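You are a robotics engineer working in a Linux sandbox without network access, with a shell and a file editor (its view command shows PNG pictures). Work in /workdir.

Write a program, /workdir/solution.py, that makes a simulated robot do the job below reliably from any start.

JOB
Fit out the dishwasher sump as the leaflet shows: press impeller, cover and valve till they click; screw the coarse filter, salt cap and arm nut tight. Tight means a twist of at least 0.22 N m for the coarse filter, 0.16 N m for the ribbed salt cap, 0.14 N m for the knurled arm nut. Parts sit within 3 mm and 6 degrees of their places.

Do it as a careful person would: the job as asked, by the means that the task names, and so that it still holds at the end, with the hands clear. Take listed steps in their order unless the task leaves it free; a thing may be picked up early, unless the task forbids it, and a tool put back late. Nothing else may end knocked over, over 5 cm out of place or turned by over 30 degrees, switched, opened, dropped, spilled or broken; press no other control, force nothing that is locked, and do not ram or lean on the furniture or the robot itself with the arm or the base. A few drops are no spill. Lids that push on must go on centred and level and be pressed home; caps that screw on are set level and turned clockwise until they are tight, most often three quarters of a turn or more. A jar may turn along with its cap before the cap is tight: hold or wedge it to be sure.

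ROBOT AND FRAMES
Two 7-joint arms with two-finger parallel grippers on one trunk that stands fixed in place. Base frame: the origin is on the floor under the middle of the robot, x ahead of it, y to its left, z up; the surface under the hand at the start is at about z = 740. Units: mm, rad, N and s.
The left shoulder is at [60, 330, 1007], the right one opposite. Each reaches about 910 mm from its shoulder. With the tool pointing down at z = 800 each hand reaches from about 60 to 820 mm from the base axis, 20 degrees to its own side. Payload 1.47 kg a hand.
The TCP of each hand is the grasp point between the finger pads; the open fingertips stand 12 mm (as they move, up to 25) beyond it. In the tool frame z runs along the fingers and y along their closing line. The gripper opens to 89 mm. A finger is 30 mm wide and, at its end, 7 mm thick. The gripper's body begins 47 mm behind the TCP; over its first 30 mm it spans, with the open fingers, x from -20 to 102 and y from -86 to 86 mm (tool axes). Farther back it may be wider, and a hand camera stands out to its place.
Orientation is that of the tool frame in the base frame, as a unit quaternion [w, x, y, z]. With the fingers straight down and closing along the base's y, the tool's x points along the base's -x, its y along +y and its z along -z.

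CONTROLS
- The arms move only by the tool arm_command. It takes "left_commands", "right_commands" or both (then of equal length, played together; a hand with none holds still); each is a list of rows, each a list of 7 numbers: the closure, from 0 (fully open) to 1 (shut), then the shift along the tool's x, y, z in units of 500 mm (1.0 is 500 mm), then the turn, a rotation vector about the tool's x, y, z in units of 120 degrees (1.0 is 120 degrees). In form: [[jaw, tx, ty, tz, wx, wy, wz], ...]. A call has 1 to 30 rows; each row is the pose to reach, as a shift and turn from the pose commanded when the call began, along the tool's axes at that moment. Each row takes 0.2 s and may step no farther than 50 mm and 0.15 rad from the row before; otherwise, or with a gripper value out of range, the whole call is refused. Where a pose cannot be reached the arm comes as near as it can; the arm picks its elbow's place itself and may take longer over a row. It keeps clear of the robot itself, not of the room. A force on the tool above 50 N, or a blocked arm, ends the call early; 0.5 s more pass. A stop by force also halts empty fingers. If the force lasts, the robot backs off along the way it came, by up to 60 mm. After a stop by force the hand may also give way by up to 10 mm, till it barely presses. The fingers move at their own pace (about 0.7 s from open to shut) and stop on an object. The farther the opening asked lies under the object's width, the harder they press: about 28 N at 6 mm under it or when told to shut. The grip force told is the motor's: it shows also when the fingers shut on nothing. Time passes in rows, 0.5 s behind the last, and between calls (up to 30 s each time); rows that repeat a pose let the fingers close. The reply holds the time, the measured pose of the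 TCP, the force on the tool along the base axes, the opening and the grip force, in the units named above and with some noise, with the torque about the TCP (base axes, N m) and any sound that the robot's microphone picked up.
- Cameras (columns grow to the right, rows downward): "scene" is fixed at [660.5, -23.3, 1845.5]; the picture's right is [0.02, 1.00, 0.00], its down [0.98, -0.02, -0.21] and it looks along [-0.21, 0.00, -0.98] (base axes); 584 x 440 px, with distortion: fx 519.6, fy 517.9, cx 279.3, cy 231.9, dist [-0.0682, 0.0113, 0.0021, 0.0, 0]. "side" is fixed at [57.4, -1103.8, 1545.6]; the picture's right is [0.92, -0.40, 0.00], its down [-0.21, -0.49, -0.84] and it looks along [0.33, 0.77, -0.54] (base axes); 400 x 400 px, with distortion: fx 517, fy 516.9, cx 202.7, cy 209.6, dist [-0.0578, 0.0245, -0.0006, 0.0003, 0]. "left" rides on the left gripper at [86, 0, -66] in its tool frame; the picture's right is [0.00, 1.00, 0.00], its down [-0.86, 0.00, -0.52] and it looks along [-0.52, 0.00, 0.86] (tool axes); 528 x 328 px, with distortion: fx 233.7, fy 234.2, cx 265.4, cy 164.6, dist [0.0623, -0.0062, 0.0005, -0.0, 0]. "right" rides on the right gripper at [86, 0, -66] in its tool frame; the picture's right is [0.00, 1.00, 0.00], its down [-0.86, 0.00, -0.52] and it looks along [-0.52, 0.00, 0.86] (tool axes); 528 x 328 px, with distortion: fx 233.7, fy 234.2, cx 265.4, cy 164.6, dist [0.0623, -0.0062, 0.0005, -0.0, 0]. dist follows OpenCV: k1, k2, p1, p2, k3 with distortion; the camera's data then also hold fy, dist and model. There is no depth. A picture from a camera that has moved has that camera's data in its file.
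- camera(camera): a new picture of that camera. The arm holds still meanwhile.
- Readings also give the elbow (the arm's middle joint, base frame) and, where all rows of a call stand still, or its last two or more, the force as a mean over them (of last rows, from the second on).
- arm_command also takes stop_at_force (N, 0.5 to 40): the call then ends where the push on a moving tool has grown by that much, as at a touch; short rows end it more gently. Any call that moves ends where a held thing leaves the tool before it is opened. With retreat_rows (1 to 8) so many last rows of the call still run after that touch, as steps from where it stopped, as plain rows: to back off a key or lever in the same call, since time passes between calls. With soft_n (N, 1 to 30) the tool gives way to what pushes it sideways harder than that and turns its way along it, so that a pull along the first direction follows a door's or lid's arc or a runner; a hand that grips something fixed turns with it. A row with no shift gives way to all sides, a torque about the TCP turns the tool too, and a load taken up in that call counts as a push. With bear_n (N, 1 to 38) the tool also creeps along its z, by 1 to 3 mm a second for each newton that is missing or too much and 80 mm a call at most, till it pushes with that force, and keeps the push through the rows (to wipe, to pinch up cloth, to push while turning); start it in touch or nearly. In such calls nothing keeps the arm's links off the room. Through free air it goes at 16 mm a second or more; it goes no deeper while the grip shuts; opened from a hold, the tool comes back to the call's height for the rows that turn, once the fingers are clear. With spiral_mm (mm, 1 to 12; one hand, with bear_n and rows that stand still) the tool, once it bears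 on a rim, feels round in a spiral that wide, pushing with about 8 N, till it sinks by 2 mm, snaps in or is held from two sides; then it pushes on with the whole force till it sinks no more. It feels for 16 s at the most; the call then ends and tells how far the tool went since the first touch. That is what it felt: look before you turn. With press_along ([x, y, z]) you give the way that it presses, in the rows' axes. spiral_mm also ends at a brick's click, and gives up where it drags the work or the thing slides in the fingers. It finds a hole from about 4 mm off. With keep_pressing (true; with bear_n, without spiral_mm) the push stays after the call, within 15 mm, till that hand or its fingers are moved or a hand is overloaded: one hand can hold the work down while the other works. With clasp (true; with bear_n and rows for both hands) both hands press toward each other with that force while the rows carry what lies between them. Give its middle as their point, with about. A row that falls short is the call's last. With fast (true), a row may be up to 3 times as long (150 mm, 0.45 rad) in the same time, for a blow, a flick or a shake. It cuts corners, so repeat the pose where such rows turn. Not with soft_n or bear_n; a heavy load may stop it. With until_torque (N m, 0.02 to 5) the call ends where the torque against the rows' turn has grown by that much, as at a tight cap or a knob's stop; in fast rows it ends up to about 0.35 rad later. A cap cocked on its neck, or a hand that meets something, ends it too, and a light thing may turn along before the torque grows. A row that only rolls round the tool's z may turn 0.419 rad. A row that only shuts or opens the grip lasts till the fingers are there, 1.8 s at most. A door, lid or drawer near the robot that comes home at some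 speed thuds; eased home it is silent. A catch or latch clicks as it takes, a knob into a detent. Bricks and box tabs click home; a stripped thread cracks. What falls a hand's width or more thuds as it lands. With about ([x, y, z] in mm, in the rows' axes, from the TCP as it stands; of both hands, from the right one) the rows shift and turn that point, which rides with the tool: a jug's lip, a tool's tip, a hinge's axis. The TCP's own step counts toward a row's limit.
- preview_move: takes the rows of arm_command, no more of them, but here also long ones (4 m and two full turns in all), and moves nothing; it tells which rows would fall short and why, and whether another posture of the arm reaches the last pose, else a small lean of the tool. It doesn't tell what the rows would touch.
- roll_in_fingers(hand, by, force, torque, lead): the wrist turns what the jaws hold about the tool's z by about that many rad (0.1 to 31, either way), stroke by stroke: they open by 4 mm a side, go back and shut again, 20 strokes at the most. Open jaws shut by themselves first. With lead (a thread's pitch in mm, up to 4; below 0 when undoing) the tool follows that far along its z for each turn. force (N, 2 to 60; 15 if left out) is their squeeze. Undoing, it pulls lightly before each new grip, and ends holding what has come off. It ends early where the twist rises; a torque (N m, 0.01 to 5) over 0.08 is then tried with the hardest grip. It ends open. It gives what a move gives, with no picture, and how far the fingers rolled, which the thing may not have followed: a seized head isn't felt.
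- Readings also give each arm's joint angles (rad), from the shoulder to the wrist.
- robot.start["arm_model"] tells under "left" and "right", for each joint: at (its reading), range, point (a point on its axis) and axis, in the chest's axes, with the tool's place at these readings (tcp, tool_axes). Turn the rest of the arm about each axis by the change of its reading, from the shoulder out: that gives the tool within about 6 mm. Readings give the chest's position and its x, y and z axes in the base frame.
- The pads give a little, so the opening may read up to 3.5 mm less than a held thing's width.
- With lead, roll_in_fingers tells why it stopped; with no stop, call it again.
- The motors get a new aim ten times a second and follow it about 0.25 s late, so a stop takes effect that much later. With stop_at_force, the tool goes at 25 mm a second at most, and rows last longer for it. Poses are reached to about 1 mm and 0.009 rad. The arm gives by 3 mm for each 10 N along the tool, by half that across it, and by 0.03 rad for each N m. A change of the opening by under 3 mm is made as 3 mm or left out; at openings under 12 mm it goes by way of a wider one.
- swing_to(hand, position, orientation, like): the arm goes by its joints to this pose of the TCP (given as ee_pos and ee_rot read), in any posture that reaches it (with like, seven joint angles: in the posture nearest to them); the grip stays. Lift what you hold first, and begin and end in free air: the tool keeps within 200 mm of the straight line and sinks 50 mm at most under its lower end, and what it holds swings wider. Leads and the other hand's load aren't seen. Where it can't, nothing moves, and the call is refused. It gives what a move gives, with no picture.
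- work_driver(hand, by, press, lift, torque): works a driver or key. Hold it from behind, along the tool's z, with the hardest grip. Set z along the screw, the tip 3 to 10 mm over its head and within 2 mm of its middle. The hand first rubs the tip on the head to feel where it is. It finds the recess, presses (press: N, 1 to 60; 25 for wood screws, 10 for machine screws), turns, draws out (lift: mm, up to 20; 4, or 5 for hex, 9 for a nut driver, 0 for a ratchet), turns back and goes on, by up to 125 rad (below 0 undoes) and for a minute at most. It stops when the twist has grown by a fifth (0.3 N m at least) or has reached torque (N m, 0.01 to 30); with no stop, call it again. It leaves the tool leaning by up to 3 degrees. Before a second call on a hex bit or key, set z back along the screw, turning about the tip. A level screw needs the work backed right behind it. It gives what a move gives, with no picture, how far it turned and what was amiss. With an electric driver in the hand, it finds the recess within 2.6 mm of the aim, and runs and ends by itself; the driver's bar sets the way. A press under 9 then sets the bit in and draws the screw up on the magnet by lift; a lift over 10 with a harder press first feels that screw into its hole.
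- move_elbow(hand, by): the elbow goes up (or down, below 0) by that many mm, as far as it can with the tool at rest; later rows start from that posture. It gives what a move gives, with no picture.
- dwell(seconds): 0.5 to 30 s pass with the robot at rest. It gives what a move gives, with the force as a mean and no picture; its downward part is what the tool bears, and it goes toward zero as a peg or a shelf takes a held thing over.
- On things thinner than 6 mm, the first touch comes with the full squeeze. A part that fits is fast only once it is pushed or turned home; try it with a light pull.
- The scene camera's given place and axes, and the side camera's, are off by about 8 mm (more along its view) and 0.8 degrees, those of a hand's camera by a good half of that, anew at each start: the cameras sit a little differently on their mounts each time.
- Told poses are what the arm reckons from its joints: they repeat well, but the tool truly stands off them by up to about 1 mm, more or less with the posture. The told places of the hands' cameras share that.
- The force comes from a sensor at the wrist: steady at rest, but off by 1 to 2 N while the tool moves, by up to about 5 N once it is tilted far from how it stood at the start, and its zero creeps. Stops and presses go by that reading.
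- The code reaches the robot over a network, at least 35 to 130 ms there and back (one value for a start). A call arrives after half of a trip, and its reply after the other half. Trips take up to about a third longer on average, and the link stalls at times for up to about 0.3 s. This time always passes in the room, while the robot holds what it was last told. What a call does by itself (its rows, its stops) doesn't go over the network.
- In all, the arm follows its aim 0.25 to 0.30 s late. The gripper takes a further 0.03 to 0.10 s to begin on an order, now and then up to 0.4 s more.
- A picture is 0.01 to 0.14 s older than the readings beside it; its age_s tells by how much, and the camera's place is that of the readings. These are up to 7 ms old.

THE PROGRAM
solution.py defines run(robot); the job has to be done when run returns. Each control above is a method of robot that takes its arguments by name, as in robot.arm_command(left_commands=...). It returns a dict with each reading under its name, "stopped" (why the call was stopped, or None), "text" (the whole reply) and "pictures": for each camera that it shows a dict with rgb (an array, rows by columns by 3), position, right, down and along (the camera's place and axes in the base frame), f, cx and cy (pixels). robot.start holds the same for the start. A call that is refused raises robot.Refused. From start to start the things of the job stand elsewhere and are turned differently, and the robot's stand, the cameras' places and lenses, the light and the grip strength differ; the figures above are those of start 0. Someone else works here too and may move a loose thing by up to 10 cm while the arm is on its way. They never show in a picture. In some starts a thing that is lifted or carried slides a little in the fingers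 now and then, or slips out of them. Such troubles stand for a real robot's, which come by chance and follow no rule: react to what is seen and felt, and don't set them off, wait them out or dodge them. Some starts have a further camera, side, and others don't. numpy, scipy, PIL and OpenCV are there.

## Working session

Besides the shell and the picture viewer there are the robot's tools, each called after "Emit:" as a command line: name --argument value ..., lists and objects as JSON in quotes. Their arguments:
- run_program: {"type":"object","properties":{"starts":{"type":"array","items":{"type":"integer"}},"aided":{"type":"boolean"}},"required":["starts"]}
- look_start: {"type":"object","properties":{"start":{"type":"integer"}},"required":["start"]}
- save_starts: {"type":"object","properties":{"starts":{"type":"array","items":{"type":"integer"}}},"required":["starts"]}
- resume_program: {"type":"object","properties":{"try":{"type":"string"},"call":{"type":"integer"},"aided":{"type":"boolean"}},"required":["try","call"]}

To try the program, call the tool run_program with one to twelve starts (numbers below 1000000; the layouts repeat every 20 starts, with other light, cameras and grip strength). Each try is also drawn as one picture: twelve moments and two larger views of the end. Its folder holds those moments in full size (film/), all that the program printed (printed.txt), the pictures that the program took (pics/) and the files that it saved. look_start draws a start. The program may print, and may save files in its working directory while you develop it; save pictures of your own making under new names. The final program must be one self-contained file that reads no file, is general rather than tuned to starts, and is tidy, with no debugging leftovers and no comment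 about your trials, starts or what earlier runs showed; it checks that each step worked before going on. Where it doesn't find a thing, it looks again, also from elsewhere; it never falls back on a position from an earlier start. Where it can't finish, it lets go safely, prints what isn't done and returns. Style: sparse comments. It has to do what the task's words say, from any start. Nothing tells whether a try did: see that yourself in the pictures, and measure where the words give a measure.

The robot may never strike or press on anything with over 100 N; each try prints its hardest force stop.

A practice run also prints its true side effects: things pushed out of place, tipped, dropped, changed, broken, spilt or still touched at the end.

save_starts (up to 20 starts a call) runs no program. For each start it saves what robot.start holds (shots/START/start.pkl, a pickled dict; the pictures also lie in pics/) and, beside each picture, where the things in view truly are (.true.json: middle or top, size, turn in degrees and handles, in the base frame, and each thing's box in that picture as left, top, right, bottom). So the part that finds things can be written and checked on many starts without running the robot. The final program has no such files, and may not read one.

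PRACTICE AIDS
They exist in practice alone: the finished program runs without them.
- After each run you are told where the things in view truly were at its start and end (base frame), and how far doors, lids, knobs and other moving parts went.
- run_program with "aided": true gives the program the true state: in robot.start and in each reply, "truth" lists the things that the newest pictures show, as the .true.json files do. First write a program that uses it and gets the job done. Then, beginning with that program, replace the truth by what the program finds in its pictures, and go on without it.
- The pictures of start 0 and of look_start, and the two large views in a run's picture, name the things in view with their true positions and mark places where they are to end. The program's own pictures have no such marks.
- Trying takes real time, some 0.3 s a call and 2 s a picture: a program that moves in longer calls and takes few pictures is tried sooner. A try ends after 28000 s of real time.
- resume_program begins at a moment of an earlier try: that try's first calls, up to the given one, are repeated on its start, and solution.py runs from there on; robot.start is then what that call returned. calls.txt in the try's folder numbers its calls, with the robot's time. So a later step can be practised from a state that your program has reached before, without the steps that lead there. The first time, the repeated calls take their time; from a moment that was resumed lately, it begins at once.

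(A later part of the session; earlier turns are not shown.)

```bash
cd /workdir; sed -n 900,1384p solution.py
```

```text
        spot = bench.free_spot([arm], bench.board + rot_z(bench.board_yaw) @ [-30, arm.sign * 170, 0])
        arm.jaw = 1.0
        self.review(self.look_from(arm, spot + 110 * UP, bench.best_yaw(arm, spot)[1]))
        spot = bench.free_spot([arm], spot)
        self.go(arm, spot + (fingertip(0) + 14) * UP, bench.best_yaw(arm, spot)[1])
        arm.lower(spot[2] + fingertip(0))
        bias = arm.pos[2] - fingertip(0) - bench.floor
        arm.rise(25)
        if abs(bias) > 10:
            raise Trouble("the board is not where it seemed to be")
        arm.bias += bias
        arm.pos = arm.pos - bias * UP

    def follow_housing(self, view, extra=()):
        """Brings the housing's pose up to date from this view; tells whether it shows there."""
        bench, shape = self.bench, self.bench.housing_shape()
        known = bench.deck.copy(), bench.deck_yaw

        def trial(foot, yaw, freedom, windows):
            bench.move_deck(foot, yaw)
            spread = (2 * freedom, 2 * freedom, 0.3, 0.002, 0.002, 0.015 * freedom)
            return fit([view], shape, foot, rot_z(yaw), spread, bench.solids() + list(extra), windows)

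        seen = max((trial(known[0] + (x, y, 0), known[1], 1, (5, 3, 2, 1.5))
                    for x, y in ((0, 0), (2.5, 0), (-2.5, 0), (0, 2.5), (0, -2.5))), key=lambda s: s.support)
        if seen.support < 0.6:
            seeds = [(known[0] + (x, y, 0), known[1]) for x, y in product(range(-10, 11, 5), repeat=2)]
            seeds += [(foot, heading(rot)) for foot, rot in candidates(view, shape, known[0], (110, 110))]
            seen = max([seen] + [trial(*seed, 3, (7, 5, 3, 2, 1.5)) for seed in seeds], key=lambda s: s.support)
        found = seen.support > 0.6 or seen.support > 0.5 and seen.shown > 0.3
        bench.move_deck(*((seen.foot, seen.yaw) if found else known))
        return found

    def seek_housing(self, arm):
        pos = self.bench.deck + 170 * UP
        for turn in (0, 1.2, -1.2, 2.2, -2.2):
            if self.follow_housing(self.look_from(arm, pos, arm.bearing(pos) + turn)):
                return
        raise Trouble("the housing is not to be seen")

    def sightings(self, view, part, middle, span):
        """Likely places of the part on the board around middle."""
        return [(seen, part) for level in {0, part.stand}
                for seen in search(view, part.shape, np.r_[middle[:2], self.bench.floor + level], span,
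                                   (3, 3, 4, 0, 0, part.shape.spin)) if seen.score > 0.47]

    def assign(self, options, parts):
        """Gives each part the best of its sightings that no other thing takes up; returns those left over."""
        left = list(parts)
        for seen, part in sorted(options, key=lambda o: -o[0].score):
            if part in left and not self.bench.taken(seen.foot, part, left):
                part.foot, part.yaw = seen.foot, seen.yaw
                left.remove(part)
        return left

    def review(self, view):
        """Follows the loose parts that this view shows to have moved."""
        bench, moved = self.bench, []
        for part in bench.parts:
            if part.foot is not None and not part.placed:
                seen = fit([view], part.shape, part.foot, rot_z(part.yaw), (3, 3, 3, 0, 0, part.shape.spin),
                           bench.solids([part]), (6, 4, 3, 2, 1.5))
                if seen.shown > 0.6 and seen.score < 0.45:
                    moved.append(part)
        self.assign([s for p in moved for s in self.sightings(view, p, p.foot, (115, 115))], moved)

    def in_place(self, view, part, level):
        """The best sighting of the part in its place on the housing, at about this level."""
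        bench, shape = self.bench, part.shape
        foot, spread = bench.on_deck(part.place, level), (2, 2, 3, 0.05, 0.05, shape.spin)
        solids = bench.solids(bench.parts[:bench.parts.index(part) + 1] if part.place == SUMP else [part])
        return max((fit([view], shape, foot, rot_z(bench.deck_yaw + turn), spread, solids)
                    for turn in np.arange(0, shape.period + 0.01, 6 / shape.size)), key=lambda s: s.score)

    def sits(self, view, part):
        """Whether the view shows the laid part right in its place."""
        seat, grid = self.bench.on_deck(part.place, part.seat), np.arange(-42, 43.0)
        if part.offset:
            rgb, usable = view.plan(seat[0] + grid, seat[1] + grid, seat[2] + 2)
            radii = np.hypot(grid, grid[:, None])[usable & (view.likeness(rgb, part.shape.colour) > 0.3)]
            return len(radii) > 200 and np.mean(np.abs(radii - flat(part.shape.patch[0])) > 7) < 0.06
        seen = self.in_place(view, part, part.seat)
        return (seen.score > 0.45 and np.linalg.norm(seen.foot - seat) < 2.8 and seen.tilt * min(part.half) < 1.5
                and abs(wrap(seen.yaw - self.bench.deck_yaw, np.pi)) < 0.06)

    def poses(self, views, part, middle):
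        """Likely poses of a part that may lie on something or lean on it, the best first."""
        bench, shape, solids, guesses = self.bench, part.shape, self.bench.solids([part]), []
        axes = LEVEL[:2 if shape.period else 1]
        for view, axis, angle, level in product(views, axes, (0, 0.2, 0.45), (0, 50, 75, 110)):
            tilt = turned(axis * angle)
            height = bench.floor + level - (part.footprint @ tilt.T)[:, 2].min()
            guesses += [fit([view], shape, foot, rot, (4, 4, 12, 0.15, 0.15, shape.spin), solids, (6, 4, 3, 2))
                        for foot, rot in candidates(view, shape, np.r_[middle[:2], height], (170, 170), 2, tilt)]
        guesses = sorted((s for s in guesses if not bench.mistaken(part, s.foot)), key=lambda s: -s.score)
        sightings = [fit(views, shape, s.foot, s.rot, (4, 4, 8, 0.2, 0.2, shape.spin), solids, (8, 6, 5, 4, 3, 2, 1.5))
                     for s in guesses[:14]]
        return sorted((s for s in sightings if s.score > 0.5 and s.tilt < 0.7), key=lambda s: -s.score)

    def hunt(self, part, near):
        """Looks for a part around near, then all over the board; returns its sighting if it lies askew."""
        bench, part.placed = self.bench, False
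        stations = [near] + [bench.board + rot_z(bench.board_yaw) @ [x, y, 0]
                             for x, y in product((-70, 70), (0, -280, 280))]
        for _ in range(len(stations)):
            middle, views, part.foot = stations.pop(0), [], None
            arm = min(self.arms, key=lambda a: flat(middle - a.shoulder))
            pos, arm.jaw = np.r_[middle[:2], bench.floor + 190], 0.0
            for turn in (1.2, -1.2):
                views.append(self.look_from(arm, pos, arm.bearing(pos) + arm.sign * turn))
                self.review(views[-1])
                if flat(middle - bench.deck) < 200 and self.follow_housing(views[-1]) and self.landed(views[-1], part):
                    return None
            for seen in self.poses(views, part, middle)[:1]:
                part.foot, part.yaw = seen.foot, seen.yaw
                if flat(seen.foot - middle) > 80:
                    stations.insert(0, seen.foot)
                elif seen.tilt > 0.07 or bench.best_yaw(arm, part.foot, part, part.key)[0] < -2.5:
                    return seen
                else:
                    with suppress(Trouble):
                        return self.locate(arm, part)
        part.foot = None
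        raise Trouble(f"the {part.name} is not to be seen")

    def landed(self, view, part):
        """Whether a lost part has ended up in its place; the flat filter has to be felt for that."""
        seen = self.in_place(view, part, min(part.rest, part.seat + 7))
        if not part.stand and (self.sits(view, part) if part.fit == "lay" else seen.score > 0.6):
            part.foot, part.yaw, part.placed = seen.foot, seen.yaw, True
        return part.placed

    def locate(self, arm, part):
        """Takes a close look at the part, which leaves the open hand just above it."""
        bench = self.bench
        arm.open_for(part)
        for _ in range(3):
            aim = part.foot
            view = self.look_from(arm, aim + (part.height + 70) * UP, bench.best_yaw(arm, aim, part, part.key)[1])
            self.review(view)
            if flat(part.foot - aim) > 10:
                continue
            solids, spin = bench.solids([part]), part.shape.spin
            seen = search(view, part.shape, aim, (20, 20), (3, 3, 4, 0, 0, spin), solids,
                          known=[(aim, rot_z(part.yaw))])[0]
            if seen.score < 0.48:
                break
            rise = min(bench.levels(part) - seen.foot[2], key=abs)
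            if abs(rise) < 8:
                foot = seen.foot + (view.origin - seen.foot) * rise / (view.origin - seen.foot)[2]
                level = fit([view], part.shape, foot, seen.rot, (3, 3, 0, 0, 0, spin), solids)
                seen = level if level.support > seen.support - 0.15 else seen
            part.foot, part.yaw = seen.foot, seen.yaw
            if flat(part.foot - aim) < 10:
                return
        raise Trouble(f"the {part.name} is not where it was")

    def line_up(self, arm):
        """Sees how the held part hangs and where the housing is; returns the part's turn in the fingers."""
        view, part = arm.look(), arm.load
        rot, foot = view.tool_rot @ PART_IN_TOOL, view.tool_pos + view.tool_rot @ arm.hold
        windows, spin = (6, 4, 3, 2, 1.5), part.shape.spin / 2
        loose = fit([view], part.shape, foot, rot, (1.5, 3, 4, 0.1, 0.03, spin), (), windows, part.grip)
        tight, *slid = (fit([view], part.shape, foot + slide * UP, rot, (1, 2 if part.offset else 0, 3, 0, 0, spin), (),
                            windows) for slide in (0, -6, 5))
        tight = max([tight] + [s for s in slid if s.support > tight.support + 0.1], key=lambda s: s.support)
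        if not self.follow_housing(view, [part.solid(tight.foot, tight.yaw)]):
            self.seek_housing(arm)
        if loose.support > max(tight.support + 0.15, 0.65) and loose.tilt > 0.15:
            raise Trouble(f"the {part.name} has tipped in the fingers")
        if tight.support < 0.3:
            return 0.0
        hold = view.tool_rot.T @ (tight.foot - view.tool_pos)
        arm.hold = hold if abs(hold[2] - arm.hold[2]) > 3.3 else np.r_[hold[:2], arm.hold[2]]
        return rotvec(rot.T @ tight.rot)[2]


class Job:
    def __init__(self, robot):
        self.robot = robot
        self.arms = [Arm(robot, "left"), Arm(robot, "right")]
        self.bench = Bench(kit())
        self.lookout = Lookout(robot, self.arms, self.bench)

    def attempt(self, tries, step, *args):
        for _ in range(tries):
            try:
                step(*args)
                return True
            except (Trouble, self.robot.Refused) as trouble:
                print(f"{trouble}.")
                self.let_go()
        return False

    def let_go(self):
        """Empties the hands safely."""
        for arm in self.arms:
            part = arm.load
            if part is None:
                continue
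            arm.read(self.robot.dwell(seconds=0.5))
            if arm.opening > 2 and not part.placed:
                with suppress(Trouble, self.robot.Refused):
                    self.put_back(arm)
            arm.load, part.lost_at = None, arm.pos
            arm.jaws(part.width + 10)

    def install(self, part):
        askew = None if part.lost_at is None else self.lookout.hunt(part, part.lost_at)
        try:
            if askew:
                self.set_right(part, askew)
            arm = self.hand_for(part)
            if not part.placed:
                self.take(arm, part)
                self.insert(arm, part)
            {"press": self.press, "screw": self.screw, "lay": self.lay}[part.fit](arm, part)
        except (Trouble, self.robot.Refused):
            part.lost_at = part.foot
            raise
        part.fitted, part.lost_at = True, None

    def hand_for(self, part):
        """The arm that is to fit the part; if need be the other one first passes it along the board."""
        bench = self.bench
        ends = [part.foot + (part.height + 45) * UP, bench.on_deck(part.place, part.entry + part.depth + 22)]
        able = [arm for arm in self.arms if all(bench.reaches(arm, end) for end in ends)]
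        if able:
            return min(able, key=lambda arm: max(flat(end - arm.shoulder) for end in ends))
        giver, taker = (min(self.arms, key=lambda arm: flat(end - arm.shoulder)) for end in ends)
        if giver is not taker:
            self.take(giver, part)
            self.set_down(giver, bench.free_spot(self.arms, part.foot, part), bench.board_yaw)
        return taker

    def take(self, arm, part):
        self.lookout.locate(arm, part)
        self.grip(arm, part, self.bench.best_yaw(arm, part.foot, part, part.key)[1])

    def grip(self, arm, part, yaw, tilt=LEVEL, along=0.0):
        rot, level = tilt @ tool(yaw), tilt is LEVEL
        offset = part.offset if rot[2, 1] < 0.01 else -part.offset
        pos = part.foot + along * (tilt @ rot_z(part.yaw))[:, 1] - rot @ [0, offset, part.depth]
        above = pos - (part.height - part.grip + 6) * rot[:, 2]
        arm.open_for(part)
        if abs(yaw - arm.yaw) > 0.15 or flat(pos - arm.pos) > 30:
            self.lookout.go(arm, np.r_[above[:2], max(arm.pos[2], above[2] + 10)], yaw)
        arm.reach_down(above, rot, 0.8)
        arm.reach_down(pos, rot, 0.5, 1.5 if level else 4)
        arm.jaws(0)
        if not arm.holds(part, 2 if level else 5 + abs(along) / 4):
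            arm.jaws(part.width + 14)
            raise Trouble(f"the fingers missed the {part.name}")
        arm.load, arm.hold = part, arm.rot.T @ (part.foot - arm.pos)
        arm.hold[1] = offset
        if level and -3 < part.foot[2] - self.bench.floor < part.stand + 3:
            part.home = part.foot, part.yaw

    def set_right(self, part, seen):
        """Takes a part that lies askew, with the hand leaning to match, and lays it on the board."""
        bench, arm = self.bench, min(self.arms, key=lambda a: flat(part.foot - a.shoulder))
        lean, droop = seen.tilt, 0
        if part.offset and flat(part.foot - bench.on_deck(part.place)) < 6:
            # A ring that hangs on its neck is taken upright, where it stands out over the rim.
            part.foot = np.r_[part.foot[:2], bench.deck[2] + part.entry] + rot_z(seen.downhill) @ [3, 0, 0]
            lean, droop = 0.03, 16
        tilt = turned(rot_z(seen.downhill) @ [0, lean, 0])
        key = part.key if part.shape.period else seen.downhill + (0 if part.offset else np.pi / 2)
        grips = [(*bench.best_yaw(arm, part.foot + along * seen.rot[:, 1], part, key, tilt), along)
                 for along in (0, -25, 25, -50, 50) if abs(along) <= max(part.half[-1] - 70, 0)]
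        _, yaw, along = max(grips, key=lambda g: min(g[0], 2))
        self.grip(arm, part, yaw, tilt, along)
        arm.hold[2] += droop
        if not arm.line(arm.pos + 30 * UP, stop_at_force=15):
            arm.load = None
            arm.jaws(part.width + 14)
            raise Trouble(f"the {part.name} does not come free")
        self.put_back(arm)

    def put_back(self, arm):
        bench, part = self.bench, arm.load
        if part.home and bench.reaches(arm, part.home[0] + 130 * UP):
            self.set_down(arm, *part.home)
        else:
            self.set_down(arm, bench.free_spot([arm], arm.pos, part), bench.board_yaw)

    def set_down(self, arm, spot, key):
        part = arm.load
        yaw = self.bench.best_yaw(arm, spot, part, key if part.shape.period else None)[1]
        pos = spot - tool(yaw) @ arm.hold
        self.lookout.go(arm, pos + 14 * UP, yaw)
        arm.lower(pos[2], 4)
        arm.release()
        part.foot, part.yaw = spot, yaw - np.pi / 2

    def insert(self, arm, part):
        """Brings the held part to rest in its place."""
        bench, arm.heard = self.bench, ""
        seat = bench.on_deck(part.place, part.rest)
        keyed = part.shape.period and part.fit == "lay"
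        if part.fit == "screw" and not part.pitch:
            yaw = arm.bearing(seat) + WRIST_SWING
        else:
            yaw = bench.best_yaw(arm, seat, part, bench.deck_yaw if keyed else None)[1]

        def over_place(level):
            return bench.on_deck(part.place, level) - tool(yaw) @ arm.hold

        for slack in (3.2, 5.5, 5.5):
            self.lookout.go(arm, over_place(part.entry + 22), yaw)
            skew = self.lookout.line_up(arm)
            if keyed:
                yaw += wrap(bench.deck_yaw + np.pi / 2 - skew - yaw, np.pi)
            if not arm.holds(part):
                raise Trouble(f"the {part.name} has slipped out")
            if flat(over_place(0) - arm.pos) > 8:
                continue
            goal = over_place(part.rest)[2]
            if part.offset:
                self.hook(arm, part, yaw)
            elif part.stand:
                self.ease_in(arm, over_place(part.entry + 3), tool(yaw), goal)
            else:
                arm.settle(over_place(part.entry + 3), tool(yaw))
                arm.lower(goal, 5)
                if arm.pos[2] > goal + 2.5 and not keyed:
                    arm.bear(8, 3, spiral_mm=4)
            if part.offset or arm.pos[2] < goal + slack:
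                part.foot, part.yaw, part.placed = bench.on_deck(part.place, part.seat), yaw - np.pi / 2, True
                return
            arm.rise(12)
        raise Trouble(f"the {part.name} does not go in")

    def hook(self, arm, part, yaw):
        """Hangs the ring's free side behind the neck and draws it snug, so that all of it drops clear."""
        rot, away = tool(yaw) @ turned([0.12, 0, 0]), tool(yaw)[:, 1]
        pos = self.bench.on_deck(part.place, part.entry) + 2.5 * away - rot @ arm.hold
        arm.settle(pos + 7 * UP, rot, 1.5)
        unloaded = arm.force
        arm.settle(pos - 0.5 * UP, rot)
        for way, force, steps in ((-away, 1.8, 10), (-UP, 2.5, 5), (-away, 2, 3), (-UP, 2, 2)):
            arm.nudge(way, force, steps, unloaded)
        arm.load = None
        arm.jaws(part.width + 8)

    def ease_in(self, arm, pos, rot, goal):
        """Feels the flat filter over the micro filter, led by the torque, then wiggles it into its rim."""
        pos = pos - rot_z(arm.bearing(pos)) @ [0.5, 0, 0]
        for _ in range(6):
            arm.settle(pos, rot)
            pos, force, torque = arm.pos, arm.force, arm.torque
            arm.lower(goal, 4)
            if arm.pos[2] < goal + 6.5:
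                break
            force, torque = arm.force - force, arm.torque - torque
            lever = np.cross(UP, 1000 * torque - np.cross(rot @ arm.hold, force)) / max(force[2], 2)
            pos = np.r_[pos[:2] + lever[:2] / max(flat(lever), 10), arm.pos[2] + 2.5]
            arm.line(pos + 2 * UP, rot)
        for size in (1.2, 1.8, 2.4):
            if arm.pos[2] < goal + 6.5:
                arm.wiggle(size, 6)
            if arm.pos[2] < goal + 0.3:
                return

    def feel(self, arm, part, aside=(0, 0)):
        """Sets the shut fingertips on the placed part; returns how far it stands over its seat."""
        arm.release()
        top = self.bench.on_deck(np.add(part.place, aside), part.seat + part.height)
        pos, yaw = top + fingertip(0) * UP, self.bench.best_yaw(arm, top)[1]
        if flat(pos - arm.pos) < 10:
            arm.rise(max(pos[2] + 12 - arm.pos[2], 0))
        else:
            self.lookout.go(arm, pos + 30 * UP, yaw)
        arm.jaws(0)
        arm.settle(pos + 9 * UP, tool(yaw), 1)
        arm.lower(pos[2])
        return arm.pos[2] - pos[2]

    def press(self, arm, part):
        if abs(self.feel(arm, part) - 1) < 3:
            for force in (15, 22, 30, 38):
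                if "snap" not in arm.heard:
                    arm.bear(force, 5, give=0.17)
            if "snap" not in arm.heard:
                arm.line(arm.pos - 2.5 * UP)
        arm.rise(20)
        if "snap" not in arm.heard:
            raise Trouble(f"the {part.name} did not click")

    def screw(self, arm, part):
        if arm.load and abs(arm.hold[2] - part.depth) > 2.5:
            part.foot = self.bench.on_deck(part.place, part.rest)
            arm.release()
        if arm.load is None:
            self.grip(arm, part, self.bench.best_yaw(arm, part.foot, part, part.key)[1])
        torque, snug = 1.5 * part.torque, False
        for _ in range(8 if part.pitch else 0):
            arm.read(self.robot.roll_in_fingers(hand=arm.side, by=10, force=25, torque=torque, lead=part.pitch))
            arm.load, snug = None, bool(arm.reply["stopped"])
            arm.open_for(part)
            if snug:
                break
        for _ in range(7):
            if arm.yaw - arm.bearing(arm.pos) < 0.7 - WRIST_SWING:
                self.wind_back(arm, part)
            arm.jaws(0)
            arm.load, before = part, arm.yaw
            room = before - arm.bearing(arm.pos) + WRIST_SWING
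            stopped = arm.twist(0.5, torque, 0.04) if snug else arm.twist(room, torque, 0.09)
            tight, snug = snug and stopped and before - arm.yaw < 0.2, stopped
            arm.release()
            if tight:
                break
        else:
            raise Trouble(f"the {part.name} does not get tight")
        part.yaw = arm.yaw - np.pi / 2
        proud = self.feel(arm, part)
        arm.rise(20)
        if abs(proud) > 2.5:
            raise Trouble(f"the {part.name} is tight but not down")

    def wind_back(self, arm, part):
        """Takes the open hand half a turn back over the part."""
        arm.release()
        pos, yaw = arm.pos, arm.yaw + np.pi
        arm.rise(part.height - part.grip + 8)
        arm.line(arm.pos, tool(yaw - np.pi / 2))
        arm.line(arm.pos, tool(yaw))
        arm.reach_down(pos, tool(yaw))

    def lay(self, arm, part):
        arm.release()
        if part.stand:
            proud = [self.feel(arm, part, (0, y)) for y in (-LUGS, LUGS)]
            arm.rise(20)
            if np.abs(proud).max() > 2:
                raise Trouble(f"the {part.name} is not down in its rim")
            return
        yaw = arm.yaw
        for turn in (0, -1.2 * np.sign(yaw - arm.bearing(part.foot))):
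            view = self.lookout.look_from(arm, part.foot + (part.height + 70) * UP, yaw + turn)
            self.lookout.follow_housing(view)
            if self.lookout.sits(view, part):
                return
        raise Trouble(f"the {part.name} does not sit right")

    def square_up(self, part):
        """Turns the spray arm back along the housing if fitting the nut has swung it."""
        bench, lookout = self.bench, self.lookout
        arm = self.hand_for(part)
        for _ in range(3):
            yaw = bench.best_yaw(arm, part.foot, part, bench.deck_yaw)[1]
            arm.open_for(part)
            view = lookout.look_from(arm, part.foot + 130 * UP, yaw)
            lookout.follow_housing(view)
            seen = lookout.in_place(view, part, part.seat)
            if seen.score < 0.4:
                break
            part.yaw, skew = seen.yaw, wrap(seen.yaw - bench.deck_yaw, np.pi)
            if abs(skew) < 0.045:
                return
            self.grip(arm, part, bench.best_yaw(arm, part.foot, part, part.yaw)[1])
            arm.line(arm.pos, tool(arm.yaw - skew))
            arm.release()
        raise Trouble(f"the {part.name} does not lie along the housing")

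    def do(self):
        """Returns what is left undone."""
        parts = self.bench.parts
        if self.attempt(3, self.lookout.survey):
            for part in parts:
                if not self.attempt(6, self.install, part):
                    break
            else:
                spray = next(part for part in parts if part.name == "short spray arm")
                spray.fitted = self.attempt(2, self.square_up, spray)
        if self.bench.board is not None:
            for arm in self.arms:
                self.attempt(2, self.lookout.park, arm)
        return [part.name for part in parts if not part.fitted]


def run(robot):
    undone = Job(robot).do()
    print(f"Not fitted: {', '.join(undone)}." if undone else "The sump is fitted out.")
```

```bash
cd /workdir; ls runs | tail -3; d=$(ls -d runs/*020* | head -1); ls $d; for f in $(find runs -path "*020*" -name printed.txt | sort); do echo "== $f"; cat $f; done; find runs -path "*020*" -maxdepth 3 -name "*.png" | sort | head -14
```

```text
020_start139
020_start144
020_start147
calls.txt
film
film.png
pics
printed.txt
solution.py
== runs/020_start130/printed.txt
The sump is fitted out.
== runs/020_start131/printed.txt
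the left hand was stopped as it rose.
the right hand was stopped as it rose.
The sump is fitted out.
== runs/020_start132/printed.txt
the short spray arm does not go in.
The sump is fitted out.
== runs/020_start133/printed.txt
The sump is fitted out.
== runs/020_start134/printed.txt
The sump is fitted out.
== runs/020_start135/printed.txt
The sump is fitted out.
== runs/020_start136/printed.txt
The sump is fitted out.
== runs/020_start137/printed.txt
the fingers missed the pump cover.
The sump is fitted out.
== runs/020_start138/printed.txt
The sump is fitted out.
== runs/020_start139/printed.txt
the right hand was stopped on its way.
The sump is fitted out.
== runs/020_start144/printed.txt
The sump is fitted out.
== runs/020_start147/printed.txt
The sump is fitted out.
runs/007_start14/pics/020_left.png
runs/008_start0/pics/020_left.png
runs/008_start3/pics/020_left.png
runs/013_start46/pics/020_right.png
runs/015_start60/pics/020_left.png
runs/015_start68/pics/020_left.png
runs/015_start70/pics/020_left.png
runs/016_start80/pics/020_left.png
runs/016_start82/pics/020_left.png
runs/016_start87/pics/020_left.png
runs/017_start104/pics/020_left.png
runs/018_start109/pics/020_left.png
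runs/018_start110/pics/020_left.png
runs/018_start114/pics/020_left.png
```

```bash
cd /workdir; for d in runs/020_start*; do cmp -s $d/solution.py solution.py && echo "$d same" || echo "$d DIFFERENT"; done; grep -n -i -E "heard|left the tool" runs/020_start131/calls.txt | head -20
```

```text
runs/020_start130 same
runs/020_start131 same
runs/020_start132 same
runs/020_start133 same
runs/020_start134 same
runs/020_start135 same
runs/020_start136 same
runs/020_start137 same
runs/020_start138 same
runs/020_start139 same
runs/020_start144 same
runs/020_start147 same
```

View /workdir/runs/020_start131/film.png

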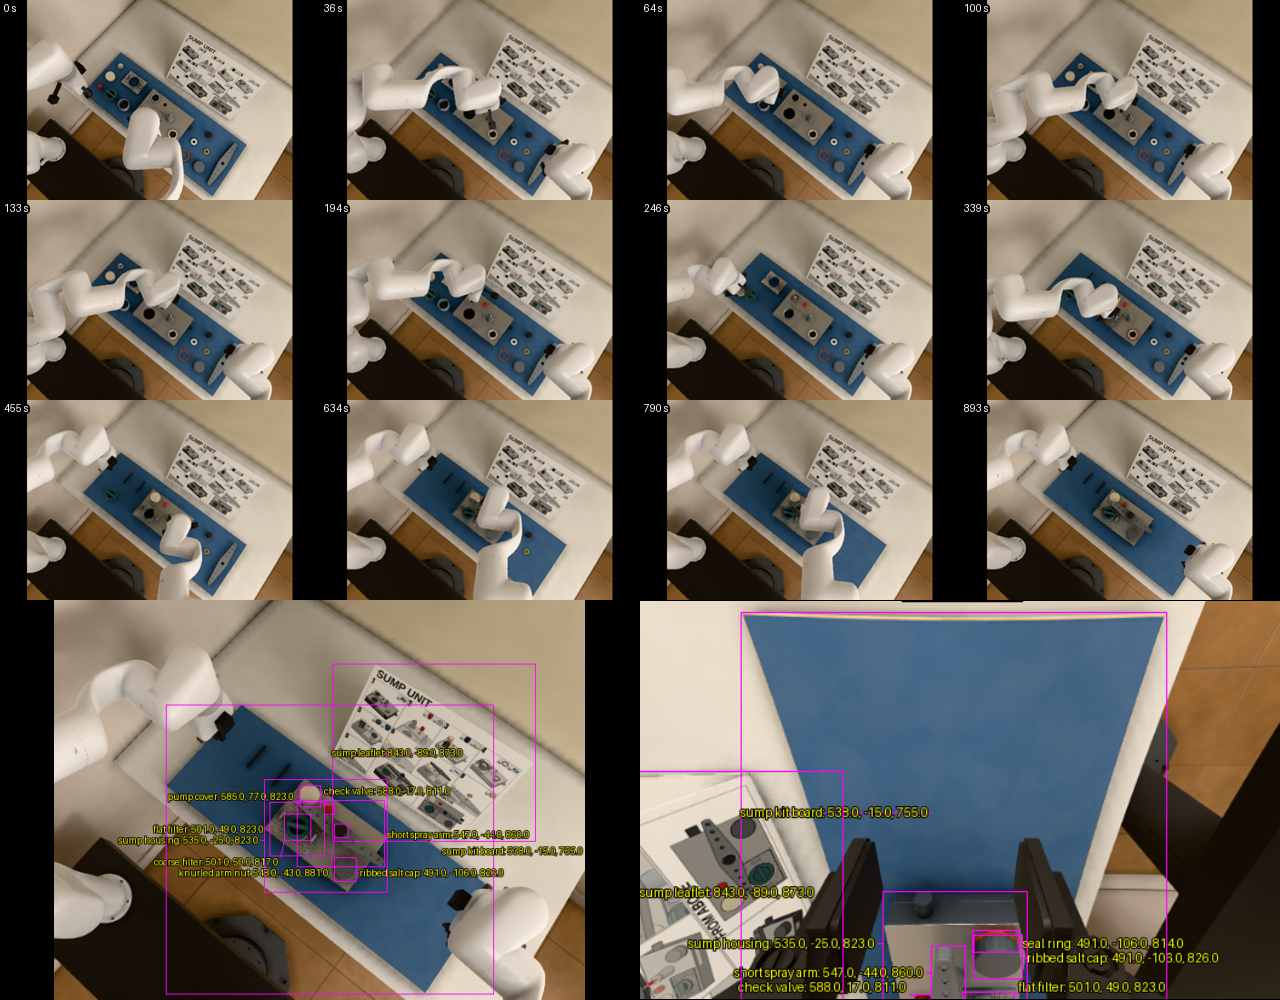

